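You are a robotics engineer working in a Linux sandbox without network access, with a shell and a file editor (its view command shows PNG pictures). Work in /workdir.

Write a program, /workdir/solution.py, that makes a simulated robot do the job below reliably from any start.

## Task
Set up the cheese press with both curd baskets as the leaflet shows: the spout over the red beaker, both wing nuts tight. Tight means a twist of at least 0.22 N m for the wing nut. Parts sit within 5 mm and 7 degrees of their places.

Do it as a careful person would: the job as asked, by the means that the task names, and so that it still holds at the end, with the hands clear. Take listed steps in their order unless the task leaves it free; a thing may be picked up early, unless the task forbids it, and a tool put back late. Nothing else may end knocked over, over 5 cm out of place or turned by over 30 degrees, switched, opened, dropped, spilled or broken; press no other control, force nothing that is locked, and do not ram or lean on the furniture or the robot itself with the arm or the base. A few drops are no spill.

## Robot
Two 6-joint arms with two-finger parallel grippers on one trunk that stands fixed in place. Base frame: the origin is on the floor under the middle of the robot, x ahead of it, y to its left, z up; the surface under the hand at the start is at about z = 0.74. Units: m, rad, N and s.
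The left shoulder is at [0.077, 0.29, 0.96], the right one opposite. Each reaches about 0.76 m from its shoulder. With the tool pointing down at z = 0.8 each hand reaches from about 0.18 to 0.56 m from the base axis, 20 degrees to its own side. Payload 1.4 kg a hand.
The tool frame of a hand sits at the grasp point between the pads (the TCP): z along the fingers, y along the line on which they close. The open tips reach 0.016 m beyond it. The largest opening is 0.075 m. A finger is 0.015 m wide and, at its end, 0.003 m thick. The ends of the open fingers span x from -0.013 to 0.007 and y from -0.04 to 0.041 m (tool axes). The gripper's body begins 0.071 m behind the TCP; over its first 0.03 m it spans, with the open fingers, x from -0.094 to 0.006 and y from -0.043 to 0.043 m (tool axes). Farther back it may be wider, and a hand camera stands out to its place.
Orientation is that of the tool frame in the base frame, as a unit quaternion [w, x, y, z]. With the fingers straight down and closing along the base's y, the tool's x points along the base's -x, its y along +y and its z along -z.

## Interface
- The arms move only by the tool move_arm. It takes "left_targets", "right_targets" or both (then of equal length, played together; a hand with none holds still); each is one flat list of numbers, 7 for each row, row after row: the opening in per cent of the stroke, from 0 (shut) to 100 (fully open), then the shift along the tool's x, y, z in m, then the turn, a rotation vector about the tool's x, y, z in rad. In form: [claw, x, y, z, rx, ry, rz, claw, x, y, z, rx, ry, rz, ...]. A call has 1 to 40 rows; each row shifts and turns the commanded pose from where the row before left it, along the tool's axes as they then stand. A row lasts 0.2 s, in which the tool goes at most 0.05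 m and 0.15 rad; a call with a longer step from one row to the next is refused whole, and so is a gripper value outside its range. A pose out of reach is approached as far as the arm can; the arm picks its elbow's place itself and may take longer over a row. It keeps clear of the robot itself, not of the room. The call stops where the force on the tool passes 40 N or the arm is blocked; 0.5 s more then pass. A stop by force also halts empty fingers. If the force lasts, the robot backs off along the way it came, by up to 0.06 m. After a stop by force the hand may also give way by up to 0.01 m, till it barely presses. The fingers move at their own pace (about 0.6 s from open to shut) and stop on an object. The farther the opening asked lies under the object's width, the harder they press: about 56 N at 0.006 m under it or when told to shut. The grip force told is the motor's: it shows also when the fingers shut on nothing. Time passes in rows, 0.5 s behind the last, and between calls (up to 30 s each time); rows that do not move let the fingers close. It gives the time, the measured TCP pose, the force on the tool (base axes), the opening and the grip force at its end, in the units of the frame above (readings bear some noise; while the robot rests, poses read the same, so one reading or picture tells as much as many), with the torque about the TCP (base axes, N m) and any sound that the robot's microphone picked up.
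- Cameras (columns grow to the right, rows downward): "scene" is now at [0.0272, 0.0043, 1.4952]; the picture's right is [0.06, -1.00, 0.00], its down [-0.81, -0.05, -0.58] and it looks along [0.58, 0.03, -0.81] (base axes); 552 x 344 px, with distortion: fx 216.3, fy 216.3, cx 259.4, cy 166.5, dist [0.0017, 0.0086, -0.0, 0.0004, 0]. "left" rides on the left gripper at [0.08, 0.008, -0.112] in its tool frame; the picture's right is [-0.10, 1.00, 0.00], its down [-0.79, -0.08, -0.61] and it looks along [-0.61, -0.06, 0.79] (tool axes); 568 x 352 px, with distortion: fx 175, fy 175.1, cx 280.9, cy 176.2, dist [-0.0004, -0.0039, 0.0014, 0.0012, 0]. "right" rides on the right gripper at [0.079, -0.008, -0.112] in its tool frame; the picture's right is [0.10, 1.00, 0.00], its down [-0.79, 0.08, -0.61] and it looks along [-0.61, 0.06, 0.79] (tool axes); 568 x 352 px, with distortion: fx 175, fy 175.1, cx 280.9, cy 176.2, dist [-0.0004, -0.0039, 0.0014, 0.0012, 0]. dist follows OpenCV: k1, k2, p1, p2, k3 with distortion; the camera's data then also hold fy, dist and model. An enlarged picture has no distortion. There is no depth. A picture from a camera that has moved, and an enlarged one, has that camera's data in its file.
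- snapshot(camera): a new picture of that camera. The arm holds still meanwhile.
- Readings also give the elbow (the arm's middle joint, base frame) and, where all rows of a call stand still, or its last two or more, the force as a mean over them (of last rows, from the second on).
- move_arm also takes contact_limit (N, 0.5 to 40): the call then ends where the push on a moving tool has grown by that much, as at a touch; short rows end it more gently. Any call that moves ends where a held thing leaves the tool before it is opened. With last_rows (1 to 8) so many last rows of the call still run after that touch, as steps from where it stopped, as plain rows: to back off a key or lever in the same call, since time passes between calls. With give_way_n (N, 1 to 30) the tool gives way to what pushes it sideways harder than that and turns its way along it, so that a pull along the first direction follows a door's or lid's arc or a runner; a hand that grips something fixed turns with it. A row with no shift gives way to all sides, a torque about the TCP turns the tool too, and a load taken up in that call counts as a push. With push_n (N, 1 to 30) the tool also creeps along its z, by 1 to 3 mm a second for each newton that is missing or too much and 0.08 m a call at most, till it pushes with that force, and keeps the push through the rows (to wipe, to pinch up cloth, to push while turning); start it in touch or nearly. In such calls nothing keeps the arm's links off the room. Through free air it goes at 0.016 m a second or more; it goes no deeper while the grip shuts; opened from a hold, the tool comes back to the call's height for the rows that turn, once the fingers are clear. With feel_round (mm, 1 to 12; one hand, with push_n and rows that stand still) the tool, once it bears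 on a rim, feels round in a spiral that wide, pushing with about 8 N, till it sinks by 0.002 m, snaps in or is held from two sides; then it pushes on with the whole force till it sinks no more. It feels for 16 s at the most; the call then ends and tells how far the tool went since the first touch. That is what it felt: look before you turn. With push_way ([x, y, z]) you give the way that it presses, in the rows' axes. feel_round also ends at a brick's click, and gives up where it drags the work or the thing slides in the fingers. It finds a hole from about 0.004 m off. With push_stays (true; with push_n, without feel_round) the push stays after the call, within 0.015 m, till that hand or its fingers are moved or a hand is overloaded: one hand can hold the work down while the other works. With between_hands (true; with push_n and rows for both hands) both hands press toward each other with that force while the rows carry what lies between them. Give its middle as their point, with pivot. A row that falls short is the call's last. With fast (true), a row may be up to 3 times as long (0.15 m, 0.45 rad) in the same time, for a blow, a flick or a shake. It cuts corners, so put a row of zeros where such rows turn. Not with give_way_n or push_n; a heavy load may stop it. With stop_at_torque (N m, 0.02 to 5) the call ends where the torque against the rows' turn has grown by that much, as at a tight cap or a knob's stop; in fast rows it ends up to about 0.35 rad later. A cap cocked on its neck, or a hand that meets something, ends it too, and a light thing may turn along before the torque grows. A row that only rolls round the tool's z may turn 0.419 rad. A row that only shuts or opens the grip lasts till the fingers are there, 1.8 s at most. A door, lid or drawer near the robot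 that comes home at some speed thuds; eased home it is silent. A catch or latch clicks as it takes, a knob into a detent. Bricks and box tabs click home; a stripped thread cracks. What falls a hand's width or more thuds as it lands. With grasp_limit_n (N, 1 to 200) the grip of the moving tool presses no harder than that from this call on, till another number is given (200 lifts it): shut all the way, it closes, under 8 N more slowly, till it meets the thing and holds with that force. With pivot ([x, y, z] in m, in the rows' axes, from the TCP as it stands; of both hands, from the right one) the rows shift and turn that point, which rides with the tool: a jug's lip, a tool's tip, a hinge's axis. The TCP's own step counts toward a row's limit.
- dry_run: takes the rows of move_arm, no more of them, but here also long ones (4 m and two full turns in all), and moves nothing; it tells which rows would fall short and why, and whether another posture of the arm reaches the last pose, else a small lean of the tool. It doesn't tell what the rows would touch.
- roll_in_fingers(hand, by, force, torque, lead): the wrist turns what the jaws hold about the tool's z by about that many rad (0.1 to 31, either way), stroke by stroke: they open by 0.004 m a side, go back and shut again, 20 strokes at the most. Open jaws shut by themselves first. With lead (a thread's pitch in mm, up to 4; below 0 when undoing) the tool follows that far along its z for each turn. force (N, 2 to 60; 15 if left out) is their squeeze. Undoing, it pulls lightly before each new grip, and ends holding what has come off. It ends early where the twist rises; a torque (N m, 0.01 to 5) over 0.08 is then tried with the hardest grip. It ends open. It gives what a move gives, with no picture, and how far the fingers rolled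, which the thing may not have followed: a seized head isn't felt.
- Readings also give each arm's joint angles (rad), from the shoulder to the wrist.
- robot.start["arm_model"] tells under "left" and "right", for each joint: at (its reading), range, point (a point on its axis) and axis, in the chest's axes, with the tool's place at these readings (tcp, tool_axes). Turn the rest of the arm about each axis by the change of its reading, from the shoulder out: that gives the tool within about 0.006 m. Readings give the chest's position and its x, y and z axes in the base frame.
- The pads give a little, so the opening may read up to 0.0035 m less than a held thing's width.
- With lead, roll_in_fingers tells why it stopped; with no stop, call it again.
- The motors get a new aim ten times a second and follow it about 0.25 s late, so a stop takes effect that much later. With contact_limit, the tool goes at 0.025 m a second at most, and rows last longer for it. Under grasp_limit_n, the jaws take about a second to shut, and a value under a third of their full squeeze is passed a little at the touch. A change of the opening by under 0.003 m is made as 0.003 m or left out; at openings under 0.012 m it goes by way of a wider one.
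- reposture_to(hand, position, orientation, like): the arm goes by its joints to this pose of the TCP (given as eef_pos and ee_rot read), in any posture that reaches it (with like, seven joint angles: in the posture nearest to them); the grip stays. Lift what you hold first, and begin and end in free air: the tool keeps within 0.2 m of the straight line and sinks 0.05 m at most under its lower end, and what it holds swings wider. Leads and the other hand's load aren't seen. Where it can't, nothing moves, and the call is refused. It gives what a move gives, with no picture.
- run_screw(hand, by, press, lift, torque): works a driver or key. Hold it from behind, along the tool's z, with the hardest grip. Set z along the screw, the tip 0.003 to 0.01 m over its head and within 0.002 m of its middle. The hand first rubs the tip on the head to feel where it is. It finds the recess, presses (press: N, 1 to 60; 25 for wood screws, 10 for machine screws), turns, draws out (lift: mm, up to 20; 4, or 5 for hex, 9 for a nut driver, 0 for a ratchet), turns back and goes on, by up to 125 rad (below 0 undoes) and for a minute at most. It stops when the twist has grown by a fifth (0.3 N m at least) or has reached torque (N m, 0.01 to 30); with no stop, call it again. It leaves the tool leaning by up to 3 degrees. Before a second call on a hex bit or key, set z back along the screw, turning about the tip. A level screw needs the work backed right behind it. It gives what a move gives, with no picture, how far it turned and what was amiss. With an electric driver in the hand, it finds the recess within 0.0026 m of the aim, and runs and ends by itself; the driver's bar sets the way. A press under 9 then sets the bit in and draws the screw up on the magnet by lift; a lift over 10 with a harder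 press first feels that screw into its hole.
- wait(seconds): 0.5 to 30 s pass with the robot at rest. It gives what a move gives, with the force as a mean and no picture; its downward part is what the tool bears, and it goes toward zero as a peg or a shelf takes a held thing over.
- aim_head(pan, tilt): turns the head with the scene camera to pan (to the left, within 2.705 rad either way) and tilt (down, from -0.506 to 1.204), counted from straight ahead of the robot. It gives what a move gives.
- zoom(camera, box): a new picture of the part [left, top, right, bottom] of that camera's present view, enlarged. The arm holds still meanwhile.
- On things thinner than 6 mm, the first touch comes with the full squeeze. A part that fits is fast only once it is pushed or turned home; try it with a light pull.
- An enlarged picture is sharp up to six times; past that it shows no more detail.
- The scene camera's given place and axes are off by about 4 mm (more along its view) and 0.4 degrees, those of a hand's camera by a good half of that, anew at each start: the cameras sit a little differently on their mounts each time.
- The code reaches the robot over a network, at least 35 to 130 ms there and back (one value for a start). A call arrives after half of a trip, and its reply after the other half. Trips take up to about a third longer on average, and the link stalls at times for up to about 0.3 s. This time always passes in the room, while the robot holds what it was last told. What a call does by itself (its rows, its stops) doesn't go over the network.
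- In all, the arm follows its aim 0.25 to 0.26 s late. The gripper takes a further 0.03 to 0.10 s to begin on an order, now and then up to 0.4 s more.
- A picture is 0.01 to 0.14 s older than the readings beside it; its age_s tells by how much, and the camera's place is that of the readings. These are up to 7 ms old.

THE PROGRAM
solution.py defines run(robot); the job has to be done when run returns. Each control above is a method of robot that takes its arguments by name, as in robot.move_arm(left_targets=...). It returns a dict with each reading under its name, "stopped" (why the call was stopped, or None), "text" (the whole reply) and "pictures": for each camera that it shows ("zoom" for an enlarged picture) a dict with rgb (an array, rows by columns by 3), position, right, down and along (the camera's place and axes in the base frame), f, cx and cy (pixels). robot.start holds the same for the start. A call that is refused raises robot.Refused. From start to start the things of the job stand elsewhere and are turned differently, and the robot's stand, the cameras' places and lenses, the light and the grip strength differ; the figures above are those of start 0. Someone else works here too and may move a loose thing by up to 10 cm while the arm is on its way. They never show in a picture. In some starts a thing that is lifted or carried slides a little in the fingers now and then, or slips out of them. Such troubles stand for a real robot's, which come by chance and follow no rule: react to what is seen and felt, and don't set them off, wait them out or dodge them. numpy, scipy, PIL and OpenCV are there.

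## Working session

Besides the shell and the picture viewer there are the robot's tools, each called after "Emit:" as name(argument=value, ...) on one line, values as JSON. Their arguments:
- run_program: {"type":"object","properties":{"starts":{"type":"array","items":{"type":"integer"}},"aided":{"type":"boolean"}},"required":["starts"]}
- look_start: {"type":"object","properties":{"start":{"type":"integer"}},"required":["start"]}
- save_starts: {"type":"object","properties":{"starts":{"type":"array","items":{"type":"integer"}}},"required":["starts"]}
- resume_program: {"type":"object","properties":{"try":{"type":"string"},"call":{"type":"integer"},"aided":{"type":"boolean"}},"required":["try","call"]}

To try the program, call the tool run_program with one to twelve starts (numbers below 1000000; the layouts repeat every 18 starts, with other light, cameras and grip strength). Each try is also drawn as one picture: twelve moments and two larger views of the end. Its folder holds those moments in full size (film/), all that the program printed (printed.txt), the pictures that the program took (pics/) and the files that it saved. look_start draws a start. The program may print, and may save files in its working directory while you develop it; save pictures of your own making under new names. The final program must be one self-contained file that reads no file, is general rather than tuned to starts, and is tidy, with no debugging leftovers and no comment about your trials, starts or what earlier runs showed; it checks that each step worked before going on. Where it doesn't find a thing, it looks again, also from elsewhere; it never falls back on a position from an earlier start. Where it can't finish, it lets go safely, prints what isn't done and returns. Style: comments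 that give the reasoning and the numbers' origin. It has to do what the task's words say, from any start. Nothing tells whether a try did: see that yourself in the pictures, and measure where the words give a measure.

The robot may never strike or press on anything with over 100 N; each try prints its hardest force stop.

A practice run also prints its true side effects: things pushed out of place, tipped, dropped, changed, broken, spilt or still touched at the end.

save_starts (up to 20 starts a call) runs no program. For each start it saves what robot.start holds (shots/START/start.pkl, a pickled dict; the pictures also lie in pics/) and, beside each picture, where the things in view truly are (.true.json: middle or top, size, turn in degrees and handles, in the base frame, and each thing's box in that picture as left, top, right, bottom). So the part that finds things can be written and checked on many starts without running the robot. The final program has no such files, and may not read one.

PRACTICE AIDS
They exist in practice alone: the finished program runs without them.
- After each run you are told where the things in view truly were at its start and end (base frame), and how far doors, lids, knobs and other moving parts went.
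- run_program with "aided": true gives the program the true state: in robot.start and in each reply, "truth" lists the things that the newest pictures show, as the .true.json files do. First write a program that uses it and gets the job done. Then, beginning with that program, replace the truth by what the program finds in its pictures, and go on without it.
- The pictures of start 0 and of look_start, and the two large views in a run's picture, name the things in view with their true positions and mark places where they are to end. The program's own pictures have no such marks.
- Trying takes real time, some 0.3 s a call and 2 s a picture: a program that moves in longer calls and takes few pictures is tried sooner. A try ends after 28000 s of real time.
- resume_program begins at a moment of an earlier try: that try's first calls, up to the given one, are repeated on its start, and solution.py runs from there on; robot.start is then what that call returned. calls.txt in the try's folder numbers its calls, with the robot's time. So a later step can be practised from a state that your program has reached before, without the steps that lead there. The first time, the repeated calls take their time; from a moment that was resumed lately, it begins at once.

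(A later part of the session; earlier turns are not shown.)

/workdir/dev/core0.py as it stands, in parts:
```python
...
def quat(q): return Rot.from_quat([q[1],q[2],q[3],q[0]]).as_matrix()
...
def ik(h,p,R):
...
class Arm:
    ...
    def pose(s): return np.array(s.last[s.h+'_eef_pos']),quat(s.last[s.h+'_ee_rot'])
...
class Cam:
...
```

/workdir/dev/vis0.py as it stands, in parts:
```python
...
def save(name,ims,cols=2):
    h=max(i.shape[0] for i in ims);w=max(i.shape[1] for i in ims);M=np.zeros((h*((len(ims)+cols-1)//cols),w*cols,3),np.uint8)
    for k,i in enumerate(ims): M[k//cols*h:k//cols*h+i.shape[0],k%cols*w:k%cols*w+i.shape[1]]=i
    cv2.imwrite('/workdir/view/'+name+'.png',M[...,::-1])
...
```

```bash
cd /workdir; cat > dev/t4.py <<'EOF'
from core0 import *
np.set_printoptions(suppress=True,linewidth=200)
import sys
log=pickle.load(open(sys.argv[1],'rb'));h='right'
p0=log[0][1]
for tag,cp,cR,l in log:
    p=np.array(l[h+'_eef_pos']);R=quat(l[h+'_ee_rot'])
    print(f"{tag:7s}",((cp-p0)*1e3).round(1),((p-p0)*1e3).round(1),'e',((p-cp)*1e3).round(1),'dq',((ik(h,p,R)-ik(h,cp,cR))*1e3).round(0),'F',l[h+'_force'])
EOF
cd dev; python t4.py ../runs/009_start1/log.pkl
```

```text
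go      [0. 0. 0.] [-2.  -0.7 -1. ] e [-2.  -0.7 -1. ] dq [ 0. -6. 10. -1.  4.  5.] F [-6.2, -1.6, -2.1]
still   [0. 0. 0.] [-0.8 -0.4  0.1] e [-0.8 -0.4  0.1] dq [ 1. -3.  3.  0.  4.  5.] F [-1.6, -0.4, -0.9]
still   [0. 0. 0.] [-0.8 -0.4  0.2] e [-0.8 -0.4  0.2] dq [ 1. -3.  3.  1.  4.  5.] F [-2.4, -1.0, -0.8]
still   [0. 0. 0.] [-0.8 -0.4  0.2] e [-0.8 -0.4  0.2] dq [ 1. -3.  3.  1.  4.  5.] F [-2.0, -1.5, -1.6]
still   [0. 0. 0.] [-0.8 -0.3  0.2] e [-0.8 -0.3  0.2] dq [ 1. -3.  3.  1.  4.  5.] F [-2.1, -0.5, -1.1]
wait    [0. 0. 0.] [-0.7 -0.3  0.2] e [-0.7 -0.3  0.2] dq [ 1. -2.  2.  1.  4.  5.] F [-0.8, -0.2, -0.7]
wait    [0. 0. 0.] [-0.7 -0.3  0.3] e [-0.7 -0.3  0.3] dq [ 1. -2.  2.  1.  4.  5.] F [-2.0, -1.6, -1.0]
step0   [0.5 0.  0. ] [-0.6 -0.7  0.3] e [-1.1 -0.7  0.3] dq [ 0. -6.  7. -2.  4.  5.] F [-0.7, 0.3, -0.3]
step0   [1. 0. 0.] [-0.6 -0.7  0.3] e [-1.6 -0.7  0.3] dq [ 0. -8.  9. -3.  4.  5.] F [-1.6, -1.5, -0.5]
step0   [1.5 0.  0. ] [-0.5 -1.  -0.8] e [-2.  -1.  -0.8] dq [-0. -8. 13. -4.  4.  4.] F [-1.9, -0.5, -0.8]
step0   [2. 0. 0.] [ 0.6 -1.1  0.8] e [-1.4 -1.1  0.8] dq [ 0. -9.  9. -4.  7.  6.] F [-5.9, -2.0, -4.0]
step0   [2.5 0.  0. ] [ 1.3 -0.6  0.2] e [-1.2 -0.6  0.2] dq [ 1. -8. 10. -6.  7.  7.] F [-1.6, -0.4, -1.4]
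step0   [3. 0. 0.] [ 1.3 -0.6  0.2] e [-1.7 -0.6  0.2] dq [  2. -10.  13.  -6.   8.   7.] F [-2.0, -1.0, -0.5]
step0   [3.5 0.  0. ] [2.7 0.3 0.9] e [-0.8  0.3  0.9] dq [ 3. -6.  5. -3.  6.  7.] F [-4.7, -1.1, -2.9]
step0   [4. 0. 0.] [ 2.8 -0.1  1. ] e [-1.2 -0.1  1. ] dq [ 2. -8.  7. -3.  5.  6.] F [-2.7, -1.4, -1.0]
step0   [3.5 0.  0. ] [ 2.9 -0.1  1. ] e [-0.6 -0.1  1. ] dq [ 1. -5.  4. -2.  5.  6.] F [-2.4, -0.2, -1.9]
step0   [3. 0. 0.] [ 2.6 -0.6  1.3] e [-0.4 -0.6  1.3] dq [ 0. -7.  6. -5.  4.  4.] F [0.0, 0.2, -0.1]
step0   [2.5 0.  0. ] [ 2.5 -0.1  1.3] e [-0.  -0.1  1.3] dq [ 1. -5.  3. -4.  5.  5.] F [-0.9, 0.8, 0.4]
step0   [2. 0. 0.] [ 2.5 -0.1  1.2] e [ 0.5 -0.1  1.2] dq [ 1. -3.  1. -4.  5.  5.] F [0.0, 0.8, -0.8]
step0   [1.5 0.  0. ] [ 2.4 -0.6  0. ] e [ 0.9 -0.6  0. ] dq [-1. -1.  2. -6.  4.  4.] F [1.4, 0.0, 1.5]
step0   [1. 0. 0.] [ 1.2 -0.5 -1.2] e [ 0.2 -0.5 -1.2] dq [ 1.  1.  3. -4.  6.  5.] F [4.3, 0.5, 0.8]
step0   [0.5 0.  0. ] [ 0.8 -0.4 -1.7] e [ 0.3 -0.4 -1.7] dq [ 1.  3.  2. -2.  6.  5.] F [2.7, 0.8, 0.8]
step0   [0. 0. 0.] [ 0.1 -0.3 -2.4] e [ 0.1 -0.3 -2.4] dq [ 0.  2.  6. -5.  3.  3.] F [3.3, -0.1, 1.0]
step0   [-0.5  0.   0. ] [-0.6 -0.2 -2.2] e [-0.1 -0.2 -2.2] dq [ 1.  4.  2. -1.  3.  3.] F [2.5, 0.4, 0.6]
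step0   [-1.  0.  0.] [-0.6 -0.2 -2.2] e [ 0.4 -0.2 -2.2] dq [ 0.  6. -0. -0.  3.  3.] F [1.6, 0.6, 0.1]
step0   [-1.5  0.   0. ] [-1.5 -0.5 -2.1] e [-0.  -0.5 -2.1] dq [-0.  4.  2. -0.  3.  3.] F [4.3, 1.1, 1.2]
step0   [-2.  0.  0.] [-2.2 -0.6 -1.8] e [-0.2 -0.6 -1.8] dq [-0.  1.  5. -3.  3.  2.] F [8.5, 1.1, 3.0]
step0   [-1.5  0.   0. ] [-1.7 -1.6 -2.1] e [-0.2 -1.6 -2.1] dq [-3.  2.  4. -1.  1.  0.] F [-1.7, 0.4, -0.4]
step0   [-1.  0.  0.] [-2.  -0.7 -2.1] e [-1.  -0.7 -2.1] dq [ 1. -0.  6. -1.  5.  3.] F [1.5, 0.0, -0.1]
step0   [-0.5  0.   0. ] [-1.7 -0.5 -1.8] e [-1.2 -0.5 -1.8] dq [ 0. -3. 10. -4.  3.  3.] F [-2.3, -1.3, -1.5]
step0   [0. 0. 0.] [-1.5 -0.9 -1.8] e [-1.5 -0.9 -1.8] dq [ 1. -4. 12. -5.  6.  5.] F [-2.2, -0.5, -1.3]
step1   [0.  0.5 0. ] [-0.9 -0.2 -0.2] e [-0.9 -0.7 -0.2] dq [-0. -5.  8. -4.  3.  3.] F [0.2, -0.1, -0.6]
step1   [0. 1. 0.] [-0.9 -0.3 -0.3] e [-0.9 -1.3 -0.3] dq [-2. -6.  9. -4.  2.  1.] F [-1.8, 0.4, -0.3]
step1   [0.  1.5 0. ] [-1.   0.3 -0.3] e [-1.  -1.2 -0.3] dq [-1. -4.  6. -1.  2. -0.] F [-3.9, -0.7, -3.5]
step1   [0. 2. 0.] [-1.2  0.5 -0.4] e [-1.2 -1.5 -0.4] dq [-2. -5.  8. -2.  1. -1.] F [-1.2, 0.1, -0.2]
step1   [0.  2.5 0. ] [-1.3  0.6 -0.3] e [-1.3 -1.9 -0.3] dq [-3. -6.  8. -1.  1. -2.] F [1.5, 0.4, 0.1]
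step1   [0. 3. 0.] [-1.5  1.6 -0.3] e [-1.5 -1.4 -0.3] dq [-2. -6.  9. -1.  1. -2.] F [0.5, -0.5, -0.2]
step1   [0.  3.5 0. ] [-1.5  1.6 -0.3] e [-1.5 -1.9 -0.3] dq [-3. -7.  9. -1.  0. -3.] F [-0.9, 0.2, 0.2]
step1   [0. 4. 0.] [-1.2  2.1 -0.4] e [-1.2 -1.9 -0.4] dq [-3. -6.  8. -2.  0. -4.] F [-1.8, -1.8, -1.2]
step1   [0.  3.5 0. ] [-1.2  2.  -0.3] e [-1.2 -1.5 -0.3] dq [-2. -5.  7. -1.  1. -3.] F [-2.8, -0.3, -0.4]
step1   [0. 3. 0.] [-0.9  0.9 -0.2] e [-0.9 -2.1 -0.2] dq [-5. -5.  6. -1. -2. -2.] F [-2.3, 0.0, -1.0]
step1   [0.  2.5 0. ] [-1.   1.7 -0.3] e [-1.  -0.8 -0.3] dq [-1. -4.  6. -1. -1. -2.] F [-1.0, -0.3, -0.8]
step1   [0. 2. 0.] [-1.   1.7 -0.3] e [-1.  -0.3 -0.3] dq [-0. -4.  5. -1.  0. -0.] F [-0.6, -1.0, -0.7]
step1   [0.  1.5 0. ] [-1.   1.5 -0.3] e [-1.   0.  -0.3] dq [ 1. -3.  5. -1.  1.  2.] F [0.4, 0.2, 0.2]
step1   [0. 1. 0.] [-0.7  0.7 -0.3] e [-0.7 -0.3 -0.3] dq [-0. -2.  4. -1.  1.  1.] F [-0.1, -0.2, -0.2]
step1   [0.  0.5 0. ] [-0.7  0.7 -0.3] e [-0.7  0.2 -0.3] dq [ 1. -2.  4. -1.  1.  2.] F [0.9, 0.2, 0.7]
step1   [0. 0. 0.] [-0.6  0.2 -0.3] e [-0.6  0.2 -0.3] dq [ 1. -2.  3. -1.  2.  4.] F [-0.1, 1.0, 0.2]
step1   [ 0.  -0.5  0. ] [-0.7 -0.2 -0.4] e [-0.7  0.3 -0.4] dq [ 2. -4.  7. -4.  5.  5.] F [0.9, 0.3, 0.0]
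step1   [ 0. -1.  0.] [-0.7 -0.2 -0.4] e [-0.7  0.8 -0.4] dq [ 4. -3.  6. -4.  5.  6.] F [0.3, 0.0, 0.7]
step1   [ 0.  -1.5  0. ] [-0.1 -1.4 -0.3] e [-0.1  0.1 -0.3] dq [ 2. -2.  4. -3.  4.  4.] F [1.2, -0.2, 0.2]
step1   [ 0. -2.  0.] [-0.  -1.8 -0.3] e [-0.   0.2 -0.3] dq [ 2. -1.  3. -3.  5.  6.] F [0.1, 0.8, -0.1]
step1   [ 0.  -1.5  0. ] [-0.  -1.8 -0.3] e [-0.  -0.3 -0.3] dq [ 0. -2.  4. -4.  4.  5.] F [0.0, 0.3, -0.1]
step1   [ 0. -1.  0.] [-0.2 -1.6 -0.3] e [-0.2 -0.6 -0.3] dq [-0. -2.  5. -4.  3.  3.] F [-0.1, 0.1, -0.4]
step1   [ 0.  -0.5  0. ] [-0.  -1.9 -0.4] e [-0.  -1.4 -0.4] dq [-2. -2.  5. -4.  3.  3.] F [-6.2, 0.8, -2.6]
step1   [0. 0. 0.] [-0.4 -0.9 -0.2] e [-0.4 -0.9 -0.2] dq [-1. -3.  5. -3.  2.  0.] F [0.7, 0.5, -0.7]
step2   [0.  0.  0.5] [-0.3 -1.1 -0.3] e [-0.3 -1.1 -0.8] dq [-2. -3.  8. -6.  2. -0.] F [0.4, 0.7, 0.2]
step2   [0. 0. 1.] [-0.4 -0.4  0.1] e [-0.4 -0.4 -0.9] dq [ 0. -3.  8. -6.  3.  1.] F [-1.8, -1.2, -0.8]
step2   [0.  0.  1.5] [-0.4 -1.5  0.5] e [-0.4 -1.5 -1. ] dq [-3. -2.  7. -4.  2.  1.] F [5.6, 0.6, 0.6]
step2   [0. 0. 2.] [-0.1 -1.1  0.8] e [-0.1 -1.1 -1.2] dq [-2. -3.  9. -8.  2. -1.] F [-2.0, -0.1, -1.9]
step2   [0.  0.  2.5] [ 0.5 -1.   1.8] e [ 0.5 -1.  -0.7] dq [-2. -2.  7. -8.  2. -1.] F [-2.2, 0.1, -1.8]
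step2   [0. 0. 3.] [ 0.4 -1.   2. ] e [ 0.4 -1.  -1. ] dq [ -2.  -3.   9. -10.   2.  -1.] F [-1.0, -1.0, 0.4]
step2   [0.  0.  3.5] [-0.4 -0.4  2.2] e [-0.4 -0.4 -1.3] dq [ 0. -4. 10. -8.  3.  1.] F [-1.4, -0.9, -1.3]
step2   [0. 0. 4.] [-0.4 -0.3  2.3] e [-0.4 -0.3 -1.7] dq [  1.  -4.  12. -10.   3.   1.] F [-1.8, -0.6, -1.0]
step2   [0.  0.  3.5] [-0.3 -0.6  2.3] e [-0.3 -0.6 -1.2] dq [-0. -3. 10. -8.  3.  0.] F [-1.4, -1.1, -1.0]
step2   [0. 0. 3.] [-0.3 -0.6  2.3] e [-0.3 -0.6 -0.7] dq [-0. -3.  8. -6.  3.  0.] F [-1.8, 0.0, -0.6]
step2   [0.  0.  2.5] [-0.4 -0.3  2.3] e [-0.4 -0.3 -0.2] dq [ 1. -3.  6. -4.  3.  1.] F [0.0, 0.5, -0.1]
step2   [0. 0. 2.] [-0.2 -0.6  2.2] e [-0.2 -0.6  0.2] dq [-0. -3.  3. -2.  3.  0.] F [1.8, 0.0, 1.5]
step2   [0.  0.  1.5] [-0.2 -0.6  2.2] e [-0.2 -0.6  0.7] dq [-0. -3.  1. -0.  3.  0.] F [0.4, 0.3, 1.5]
step2   [0. 0. 1.] [-0.2 -0.6  2.2] e [-0.2 -0.6  1.2] dq [-0. -3. -1.  2.  3.  0.] F [0.7, 0.2, 0.6]
step2   [0.  0.  0.5] [-0.3 -1.   1.2] e [-0.3 -1.   0.7] dq [-1. -4.  2. -0.  2. -0.] F [0.1, 0.4, 0.4]
step2   [0. 0. 0.] [-0.1 -1.   0.2] e [-0.1 -1.   0.2] dq [-1. -3.  3. -2.  2. -1.] F [1.1, 0.6, 1.8]
step2   [ 0.   0.  -0.5] [-0.1 -1.5 -1.1] e [-0.1 -1.5 -0.6] dq [-3. -3.  6. -5.  2.  1.] F [5.8, 2.1, 2.9]
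step2   [ 0.  0. -1.] [-0.5 -0.3 -1.3] e [-0.5 -0.3 -0.3] dq [ 1. -3.  6. -4.  3.  1.] F [0.7, -0.1, 0.4]
step2   [ 0.   0.  -1.5] [-0.5 -0.3 -1.3] e [-0.5 -0.3  0.2] dq [ 1. -3.  4. -2.  3.  1.] F [-1.2, 0.6, 1.1]
step2   [ 0.  0. -2.] [-0.5 -0.3 -1.3] e [-0.5 -0.3  0.7] dq [ 1. -3.  2.  0.  3.  1.] F [-0.6, 0.6, 0.7]
step2   [ 0.   0.  -1.5] [-0.5 -0.3 -1.3] e [-0.5 -0.3  0.2] dq [ 1. -3.  4. -2.  3.  1.] F [0.8, -0.3, 0.6]
step2   [ 0.  0. -1.] [-0.6  0.2 -1.2] e [-0.6  0.2 -0.2] dq [ 2. -3.  5. -3.  3.  1.] F [2.5, 0.3, 1.7]
step2   [ 0.   0.  -0.5] [-0.5 -0.3 -1.3] e [-0.5 -0.3 -0.8] dq [ 1. -3.  8. -6.  3.  1.] F [-1.8, -0.9, 0.1]
step2   [0. 0. 0.] [-0.5 -0.8 -1. ] e [-0.5 -0.8 -1. ] dq [-1. -4.  9. -6.  2.  0.] F [1.3, -0.6, -1.3]
rand    [ 0.8 -0.8  3.8] [ 0.7 -1.6  3.7] e [-0.1 -0.8 -0.1] dq [-1. -4.  7. -7.  3.  2.] F [-8.0, -1.2, -3.3]
rand    [ 0.6 -3.2  2.2] [ 1.2 -3.   3.7] e [0.6 0.2 1.5] dq [ 2. -3. -1. -3.  4.  4.] F [-0.5, 0.8, -1.1]
rand    [ 7.8  5.7 -4.2] [ 5.8  5.  -4.1] e [-2.  -0.7  0.1] dq [-1. -6.  7.  2. -3. -1.] F [-3.0, -0.5, -2.0]
rand    [-7.6 -3.7  0.2] [-7.1 -3.5 -0.4] e [ 0.5  0.2 -0.6] dq [ 1.  1.  2. -5.  2.  6.] F [5.1, 1.7, 1.9]
rand    [-14.   -1.3  -7.5] [-14.9  -1.9  -9.6] e [-0.9 -0.6 -2.1] dq [-1. -0.  7. -2. -1. -1.] F [1.8, -0.1, 0.7]
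rand    [-4.4 -3.3 -1.9] [-4.9 -2.  -1.8] e [-0.5  1.3  0.1] dq [ 4. -4.  6. -6.  4.  6.] F [-1.7, -0.1, -1.8]
rand    [ 2.5  6.3 -0.8] [1.4 5.5 0.3] e [-1.1 -0.8  1.1] dq [ -2. -10.  10.  -6.  -3.  -4.] F [3.9, 0.2, 1.2]
rand    [ 8.2 -4.   2.1] [ 7.5 -4.1  1.9] e [-0.7 -0.1 -0.2] dq [ 1. -6. 10. -8.  4.  4.] F [0.6, 1.1, -0.5]
rand    [ 5.4  0.6 -4.5] [ 6.2 -1.6 -4.7] e [ 0.8 -2.2 -0.2] dq [-5.  0.  1. -2.  0. -3.] F [1.5, -0.4, 0.5]
rand    [-5.5 -2.7  1.3] [-3.3 -2.9 -0.7] e [ 2.2 -0.2 -2. ] dq [-2.  7.  1. -9. -1. -2.] F [3.7, -0.5, 1.0]
rand    [-6.1 -1.3 -1. ] [-5.9 -1.7 -3. ] e [ 0.2 -0.4 -2. ] dq [-1.  2.  4. -4. -1. -1.] F [5.4, 1.3, 2.7]
rand    [3.2 1.3 2.1] [2.  1.2 2.3] e [-1.2 -0.1  0.2] dq [ -0. -10.  14. -10.  -2.  -2.] F [-8.0, -2.6, -4.3]
go      [ -60.   -0. -150.] [ -59.5    0.  -151.5] e [ 0.5  0.  -1.5] dq [ -1.   1.   6. -12.  -1.  -3.] F [-0.8, -1.4, 2.7]
go      [ -80.   30. -200.] [ -78.8   30.7 -200. ] e [1.2 0.7 0. ] dq [ 1. -0.  1. -8. -0. -2.] F [0.7, -0.4, 4.0]
down    [ -80.   30. -202.] [ -78.8   30.2 -201.2] e [1.2 0.2 0.8] dq [-1. -3.  2. -6. -3. -4.] F [-0.4, -0.3, 0.9]
down    [ -80.   30. -204.] [ -78.7   30.1 -203.5] e [1.3 0.1 0.5] dq [-2. -1. -0. -4. -3. -2.] F [-0.1, -0.6, 0.3]
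down    [ -80.   30. -206.] [ -78.4   30.7 -205.1] e [1.6 0.7 0.9] dq [-1. -0. -3. -2. -3. -1.] F [-0.4, 0.4, 1.3]
down    [ -80.   30. -208.] [ -79.3   30.9 -205.9] e [0.7 0.9 2.1] dq [ 1. -6. -1.  1. -2. -2.] F [0.9, -0.5, 0.8]
down    [ -80.   30. -210.] [ -78.6   30.7 -207.9] e [1.4 0.7 2.1] dq [-1. -4. -4.  2. -3. -3.] F [-1.0, 0.4, 0.7]
down    [ -80.   30. -212.] [ -78.6   30.9 -210.2] e [1.4 0.9 1.8] dq [-0. -3. -4.  1. -3. -2.] F [0.1, -0.1, 0.5]
down    [ -80.   30. -214.] [ -77.9   31.  -212. ] e [2.1 1.  2. ] dq [-0. -2. -7.  3. -3. -3.] F [0.5, -1.0, 1.8]
down    [ -80.   30. -216.] [ -78.5   30.8 -213.2] e [1.5 0.8 2.8] dq [-0. -5. -5.  5. -3. -3.] F [-0.4, -1.1, 1.4]
down    [ -80.   30. -218.] [ -77.9   30.6 -215.8] e [2.1 0.6 2.2] dq [-1. -4. -4.  1. -2. -2.] F [-0.2, 0.0, 0.8]
down    [ -80.   30. -220.] [ -78.6   30.2 -217.5] e [1.4 0.2 2.5] dq [-2. -6. -3.  3. -3. -2.] F [2.4, 0.4, 0.3]
down    [ -80.   30. -222.] [ -78.6   30.3 -220.3] e [1.4 0.3 1.7] dq [-2. -4. -2.  1. -3. -2.] F [-0.3, -0.3, 1.5]
down    [ -80.   30. -224.] [ -78.7   30.2 -222.1] e [1.3 0.2 1.9] dq [-2. -5. -2.  1. -3. -2.] F [-3.9, -1.9, 1.5]
down    [ -80.   30. -226.] [ -78.4   29.8 -223.7] e [ 1.6 -0.2  2.3] dq [-3. -5. -3.  3. -3. -2.] F [-0.2, -0.1, 0.9]
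down    [ -80.   30. -228.] [ -78.7   30.3 -226.3] e [1.3 0.3 1.7] dq [-2. -4. -2.  0. -3. -2.] F [0.9, -0.2, 1.2]
down    [ -80.   30. -230.] [ -79.5   29.8 -228. ] e [ 0.5 -0.2  2. ] dq [-2. -7.  3. -1. -3. -2.] F [0.4, -0.2, 0.6]
down    [ -80.   30. -232.] [ -79.4   29.9 -230.4] e [ 0.6 -0.1  1.6] dq [-2. -6.  2. -2. -3. -2.] F [1.6, 0.3, 1.1]
down    [ -80.   30. -234.] [ -79.6   29.9 -232.7] e [ 0.4 -0.1  1.3] dq [-2. -6.  4. -3. -3. -2.] F [1.7, 1.5, 0.9]
down    [ -80.   30. -236.] [ -79.7   30.4 -235.1] e [0.3 0.4 0.9] dq [-1. -3.  1. -1. -3. -1.] F [-1.0, 0.0, 1.5]
down    [ -80.   30. -238.] [ -80.4   30.7 -237.5] e [-0.4  0.7  0.5] dq [ 2. -2.  1.  0. -1.  1.] F [-0.9, -0.6, 0.1]
down    [ -80.   30. -240.] [ -79.4   30.4 -237.8] e [0.6 0.4 2.2] dq [-1. -6. -1.  4. -3. -1.] F [-4.4, -1.0, 2.4]
down    [ -80.   30. -242.] [ -79.4   30.3 -240. ] e [0.6 0.3 2. ] dq [-1. -6. -1.  3. -3. -1.] F [-0.6, 0.2, 1.5]
down    [ -80.   30. -244.] [ -78.7   30.3 -242.2] e [1.3 0.3 1.8] dq [-2. -5. -1.  0. -3. -0.] F [0.2, 1.2, 1.8]
down    [ -80.   30. -246.] [ -78.8   31.  -242.9] e [1.2 1.  3.1] dq [ 0. -8. -3.  5. -2. -0.] F [-0.8, -0.7, 2.5]
down    [ -80.   30. -248.] [ -78.8   31.1 -243.1] e [1.2 1.1 4.9] dq [  1. -13.  -4.  12.  -2.   0.] F [-0.7, 0.1, 4.4]
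down    [ -80.   30. -250.] [ -78.8   31.2 -243.2] e [1.2 1.2 6.8] dq [  1. -18.  -5.  18.  -2.   0.] F [-2.8, -0.7, 5.2]
down    [ -80.   30. -252.] [ -78.6   30.7 -243.3] e [1.4 0.7 8.7] dq [ -1. -24.  -6.  25.  -2.   1.] F [-1.7, -1.2, 7.0]
down    [ -80.   30. -254.] [ -78.7   30.8 -243.3] e [ 1.3  0.8 10.7] dq [ -0. -30.  -7.  31.  -2.  -1.] F [-2.7, -0.9, 8.3]
down    [ -80.   30. -256.] [ -78.6   30.4 -243.4] e [ 1.4  0.4 12.6] dq [ -2. -36.  -7.  38.  -3.   0.] F [-3.2, -0.9, 9.7]
down    [ -80.   30. -258.] [ -78.6   30.4 -243.5] e [ 1.4  0.4 14.5] dq [ -2. -41.  -8.  44.  -3.   0.] F [-3.9, -0.9, 11.5]
down    [ -80.   30. -260.] [ -78.7   30.8 -243.6] e [ 1.3  0.8 16.4] dq [ -0. -47.  -9.  50.  -2.   1.] F [-4.7, -1.7, 13.1]
up      [ -80.   30. -220.] [ -82.1   29.  -222. ] e [-2.1 -1.  -2. ] dq [-1.  3.  4.  0. -1.  1.] F [-0.2, -0.2, -3.4]
contact [ -80.4   28.6 -238.2] [ -80.4   28.6 -238.2] e [0. 0. 0.] dq [0. 0. 0. 0. 0. 0.] F [4.3, 3.0, -2.7]
still   [ -80.4   28.6 -238.2] [ -80.7   29.1 -238.4] e [-0.3  0.5 -0.2] dq [ 3.  1.  0. -0.  3.  2.] F [0.9, 0.2, -0.7]
still   [ -80.4   28.6 -238.2] [ -80.7   29.1 -238.4] e [-0.3  0.5 -0.2] dq [ 3.  1.  0. -0.  3.  2.] F [1.0, 0.5, 0.3]
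still   [ -80.4   28.6 -238.2] [ -80.7   29.1 -238.4] e [-0.3  0.5 -0.2] dq [ 3.  1.  0. -0.  3.  2.] F [0.6, 0.5, 0.2]
up      [ -80.4   28.6 -236.2] [ -80.8   29.1 -237.3] e [-0.4  0.5 -1.1] dq [ 3.  2.  3. -7.  3.  1.] F [2.4, 1.1, -1.4]
up      [ -80.4   28.6 -234.2] [ -81.3   28.8 -235.3] e [-0.9  0.2 -1.1] dq [ 2.  2.  2. -2.  2.  2.] F [-3.7, -0.6, 1.1]
up      [ -80.4   28.6 -232.2] [ -81.2   28.6 -233.5] e [-0.8  0.  -1.3] dq [ 2.  2.  4. -5.  2.  1.] F [0.2, 0.4, -1.6]
up      [ -80.4   28.6 -230.2] [ -81.8   28.9 -232.9] e [-1.4  0.3 -2.7] dq [ 3.  5.  5. -8.  2.  1.] F [1.4, 1.0, -2.2]
up      [ -80.4   28.6 -228.2] [ -82.4   28.3 -230.9] e [-2.  -0.3 -2.7] dq [ 2.  4.  7. -7.  2.  2.] F [-0.7, 1.1, -1.5]
```

```bash
cd /workdir
cd dev; python - <<'EOF'
from vis0 import *
np.set_printoptions(suppress=True,linewidth=200,precision=5)
start,log=pickle.load(open('/workdir/runs/007_start1/log.pkl','rb'))
for k in ['scene','left','right']:
    print(k,{a:b for a,b in start['pictures'][k].items() if a!='rgb'})
h,last,r=log[1];print(h,last[h+'_eef_pos'],last[h+'_ee_rot'],{a:b for a,b in r['pictures']['zoom'].items() if a!='rgb'},r['pictures']['zoom']['rgb'].shape)
for i in range(5):
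    s=pickle.load(open(f'/workdir/shots/{i}/start.pkl','rb'))
    for h in ['left','right']:
        c=Cam(s['pictures'][h]);R=quat(s[h+'_ee_rot']);print(i,h,R.T@(c.p-s[h+'_eef_pos']),(R.T@c.R).ravel(),c.f,c.cx,c.cy)
print(R.T@c.R)
h,last,r=log[1];c=Cam(r['pictures']['zoom']);R=quat(last[h+'_ee_rot']);print(R.T@(c.p-last[h+'_eef_pos']),(R.T@c.R).ravel())
s,log=pickle.load(open('/workdir/runs/008_start1/log.pkl','rb'))
print([(i,l[0]) for i,l in enumerate(log)])
save('a',[cv2.resize(log[i][2].rgb,None,fx=.7,fy=.7,interpolation=cv2.INTER_AREA) for i in [1,2,5,8,11,12,15,16,19,23,24,27]],4)
EOF
```

```text
scene {'position': array([0.0066, 0.0202, 1.4791]), 'right': array([ 0.358 , -0.9337,  0.    ]), 'down': array([-0.8703, -0.3336, -0.3624]), 'along': array([ 0.3383,  0.1297, -0.932 ]), 'f': 212.9, 'cx': 259.4, 'cy': 166.5, 'fy': 212.8, 'dist': array([ 0.0017,  0.0086, -0.    ,  0.0004,  0.    ]), 'model': 'radial', 'age_s': 0.131}
left {'position': array([0.2035, 0.4389, 1.0842]), 'right': array([0.0979, 0.9952, 0.0074]), 'down': array([ 0.794 , -0.0827,  0.6023]), 'along': array([ 0.5999, -0.0531, -0.7983]), 'f': 175.0, 'cx': 280.9, 'cy': 176.2, 'fy': 175.1, 'dist': array([-0.0004, -0.0039,  0.0014,  0.0012,  0.    ]), 'model': 'radial', 'age_s': 0.125}
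right {'position': array([ 0.1574, -0.495 ,  1.0853]), 'right': array([-0.0957,  0.9954, -0.0128]), 'down': array([0.7871, 0.0835, 0.6112]), 'along': array([ 0.6094,  0.0484, -0.7914]), 'f': 175.0, 'cx': 280.9, 'cy': 176.2, 'fy': 175.1, 'dist': array([-0.0004, -0.0039,  0.0014,  0.0012,  0.    ]), 'model': 'radial', 'age_s': 0.127}Traceback (most recent call last):
  File "<stdin>", line 6, in <module>
TypeError: 'NoneType' object is not subscriptable
```

View /workdir/view/a.png

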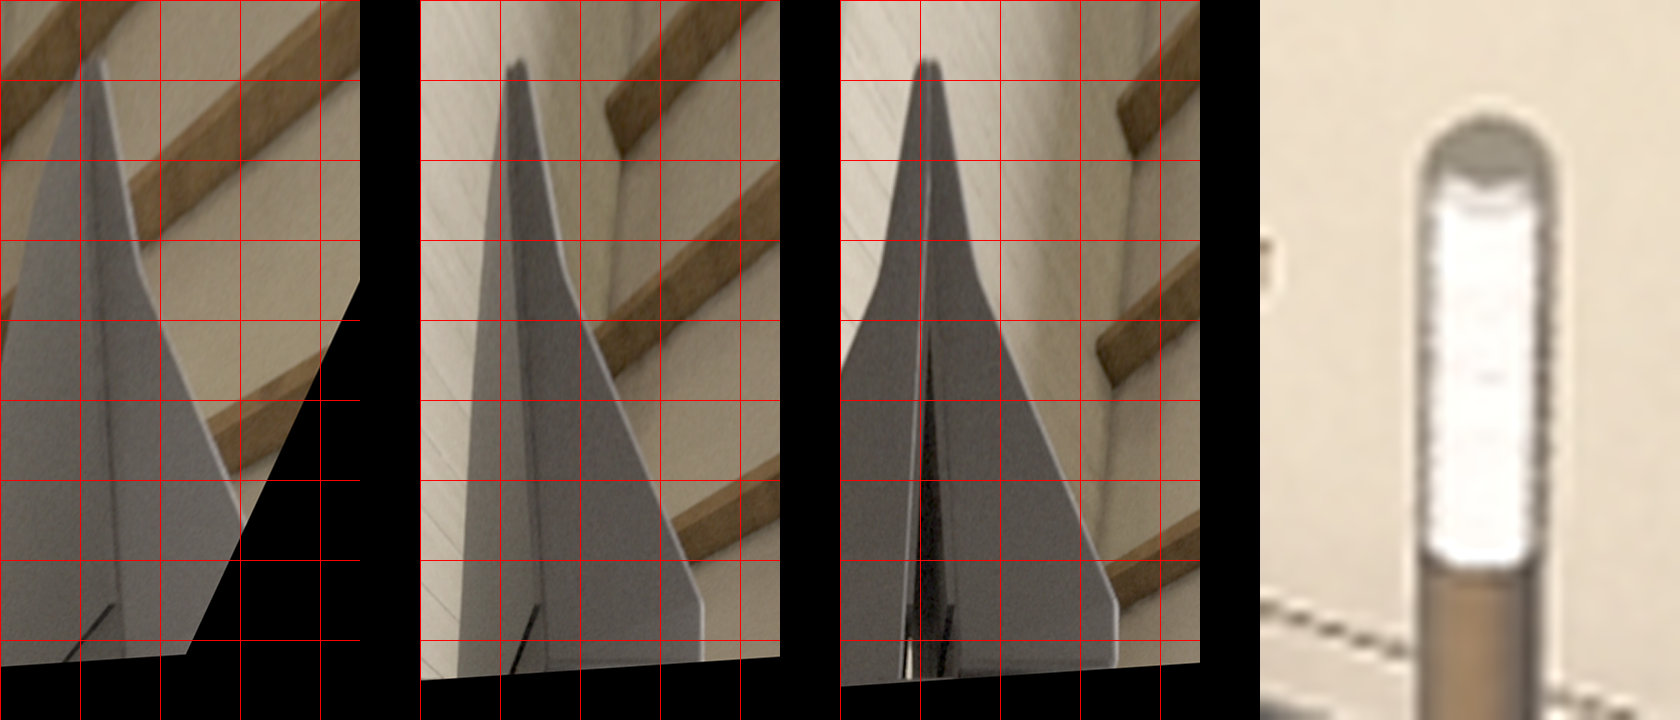

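```bash
cd /workdir/dev; rm -f ../view/*; python - <<'EOF'
from vis0 import *
np.set_printoptions(suppress=True,linewidth=200,precision=4)
start,log=pickle.load(open('/workdir/runs/007_start1/log.pkl','rb'))
for i in range(4):
    s=pickle.load(open(f'/workdir/shots/{i}/start.pkl','rb'))
    for h in ['left','right']:
        c=Cam(s['pictures'][h]);R=quat(s[h+'_ee_rot']);print(i,h,R.T@(c.p-s[h+'_eef_pos']),(R.T@c.R).ravel(),c.f,c.cx,c.cy)
h,last,r=log[6];print({a:b for a,b in r['pictures']['zoom'].items() if a!='rgb'},r['pictures']['zoom']['rgb'].shape)
c=Cam(r['pictures']['zoom']);R=quat(last[h+'_ee_rot']);print(h,R.T@(c.p-last[h+'_eef_pos']),(R.T@c.R).ravel())
s,log=pickle.load(open('/workdir/runs/008_start1/log.pkl','rb'))
print([(i,l[0]) for i,l in enumerate(log)])
save('a',[cv2.resize(log[i][2].rgb,None,fx=.7,fy=.7,interpolation=cv2.INTER_AREA) for i in [1,2,5,8,11,12,15,16,19,23,24,27]],4)
EOF
```

```text
0 left [ 0.0785  0.0084 -0.1121] [-0.0946 -0.7867 -0.61    0.9955 -0.0739 -0.059   0.0014 -0.6128  0.7902] 175.0 280.9 176.2
0 right [ 0.08   -0.0074 -0.112 ] [ 0.0985 -0.787  -0.609   0.9951  0.0786  0.0594  0.0011 -0.6119  0.791 ] 175.0 280.9 176.2
1 left [ 0.0797  0.0066 -0.1121] [-0.0979 -0.7867 -0.6095  0.9952 -0.0778 -0.0594 -0.0006 -0.6124  0.7906] 175.0 280.9 176.2
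1 right [ 0.0792 -0.0072 -0.1119] [ 0.0977 -0.7869 -0.6093  0.9952  0.0777  0.0591  0.0009 -0.6121  0.7907] 175.0 280.9 176.2
2 left [ 0.0806  0.0083 -0.1119] [-0.0977 -0.7869 -0.6093  0.9952 -0.077  -0.0602  0.0005 -0.6123  0.7906] 175.0 280.9 176.2
2 right [ 0.079  -0.0085 -0.1118] [ 0.0988 -0.7863 -0.61    0.9951  0.0773  0.0616 -0.0013 -0.6131  0.79  ] 175.0 280.9 176.2
3 left [ 0.0781  0.0075 -0.1125] [-0.0988 -0.7868 -0.6093  0.9951 -0.0793 -0.059  -0.0019 -0.6121  0.7907] 175.0 280.9 176.2
3 right [ 0.0801 -0.0075 -0.112 ] [ 0.0963 -0.7874 -0.6088  0.9953  0.0746  0.061  -0.0027 -0.6119  0.7909] 175.0 280.9 176.2Traceback (most recent call last):
  File "<stdin>", line 8, in <module>
KeyError: 'zoom'
```

View /workdir/view/a.png

```text
The path /workdir/view/a.png does not exist. Please provide a valid path.
```

```bash
cd /workdir/dev; rm -f ../view/*; python - <<'EOF'
from vis0 import *
np.set_printoptions(suppress=True,linewidth=200,precision=4)
start,log=pickle.load(open('/workdir/runs/007_start1/log.pkl','rb'))
n=0
for h,last,r in log:
    if r is None or last is None or h=='scene': continue
    k=list(r['pictures'])[0];c=Cam(r['pictures'][k]);R=quat(last[h+'_ee_rot']);n+=1
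    if n<14 or n>40 and n<46:print(h,k,R.T@(c.p-last[h+'_eef_pos']),c.p-last[h+'_eef_pos']-R@[.0795,.0076*(1 if h=='left' else -1),-.112],(R.T@c.R)[:,2],c.f,c.cx,c.cy,c.rgb.shape)
s,log=pickle.load(open('/workdir/runs/008_start1/log.pkl','rb'))
print([(i,l[0]) for i,l in enumerate(log)])
save('a',[cv2.resize(log[i][2].rgb,None,fx=.7,fy=.7,interpolation=cv2.INTER_AREA) for i in [1,2,5,8,11,12,15,16,19,23,24,27]],4)
EOF
```

```text
left left [ 0.0787  0.0068 -0.1117] [ 0.0002 -0.0011  0.0002] [-0.6088 -0.0613  0.7909] 175.0 280.9 176.2 (352, 568, 3)
left zoom [ 0.0787  0.0068 -0.1117] [ 0.0002 -0.0011  0.0002] [-0.6088 -0.0613  0.7909] 355.9 409.7 369.7 (351, 568, 3)
left left [ 0.0786  0.0075 -0.1116] [ 0.0003 -0.001   0.0001] [-0.6099 -0.0599  0.7902] 175.0 280.9 176.2 (352, 568, 3)
left zoom [ 0.0786  0.0075 -0.1116] [ 0.0003 -0.001   0.0001] [-0.61   -0.0599  0.7902] 361.1 325.3 343.2 (351, 568, 3)
left left [ 0.078   0.0078 -0.1116] [ 0.0001 -0.0015  0.0005] [-0.6088 -0.0616  0.7909] 175.0 280.9 176.2 (352, 568, 3)
left zoom [ 0.078   0.0078 -0.1116] [ 0.0001 -0.0015  0.0005] [-0.6088 -0.0617  0.7909] 352.8 451.4 369.4 (351, 568, 3)
left left [ 0.0782  0.0079 -0.1119] [ 0.     -0.0013  0.0005] [-0.6084 -0.0591  0.7914] 175.0 280.9 176.2 (352, 568, 3)
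left zoom [ 0.0782  0.0079 -0.1119] [ 0.     -0.0013  0.0005] [-0.6084 -0.0591  0.7914] 346.8 515.4 369.1 (351, 568, 3)
left left [ 0.0785  0.0073 -0.112 ] [ 0.0002 -0.001   0.0003] [-0.6093 -0.0616  0.7905] 175.0 280.9 176.2 (352, 568, 3)
left zoom [ 0.0785  0.0073 -0.112 ] [ 0.0002 -0.001   0.0003] [-0.6093 -0.0616  0.7905] 355.3 418.1 369.7 (351, 568, 3)
left left [ 0.0787  0.007  -0.1124] [-0.0001 -0.001   0.0004] [-0.6089 -0.0589  0.7911] 175.0 280.9 176.2 (352, 568, 3)
left zoom [ 0.0786  0.007  -0.1124] [-0.0001 -0.0011  0.0004] [-0.6089 -0.0589  0.7911] 357.0 405.4 357.5 (351, 568, 3)
left left [ 0.079   0.0066 -0.1125] [ 0.     -0.0012  0.0002] [-0.6082 -0.0579  0.7917] 175.0 280.9 176.2 (352, 568, 3)
left left [ 0.0808  0.0077 -0.1115] [-0.0001 -0.0013  0.0002] [-0.61   -0.0578  0.7903] 175.0 280.9 176.2 (352, 568, 3)
left zoom [ 0.0808  0.0077 -0.1115] [-0.0001 -0.0013  0.0002] [-0.61   -0.0578  0.7903] 362.5 304.0 326.5 (351, 568, 3)
left left [ 0.0806  0.0075 -0.112 ] [ 0.0001 -0.0011  0.0003] [-0.6089 -0.059   0.791 ] 175.0 280.9 176.2 (352, 568, 3)
left zoom [ 0.0806  0.0075 -0.112 ] [ 0.0001 -0.0011  0.0003] [-0.6089 -0.059   0.791 ] 357.5 426.5 337.2 (351, 568, 3)
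left left [ 0.0806  0.0072 -0.1118] [-0.0001 -0.0011 -0.0002] [-0.6091 -0.0598  0.7908] 175.0 280.9 176.2 (352, 568, 3)
[(0, 'basket'), (1, 'basket'), (2, 'basket'), (3, 'basket'), (4, 'follower'), (5, 'follower'), (6, 'tray'), (7, 'tray'), (8, 'tray'), (9, 'tray'), (10, 'plate'), (11, 'plate'), (12, 'plate'), (13, 'plate'), (14, 'nutL'), (15, 'nutL'), (16, 'washer'), (17, 'washer'), (18, 'washer'), (19, 'washer'), (20, 'nutU'), (21, 'nutU'), (22, 'nutU'), (23, 'nutU'), (24, 'bar'), (25, 'bar'), (26, 'bar'), (27, 'bar'), (28, 'barend'), (29, 'barend'), (30, 'barend'), (31, 'barend')]
```

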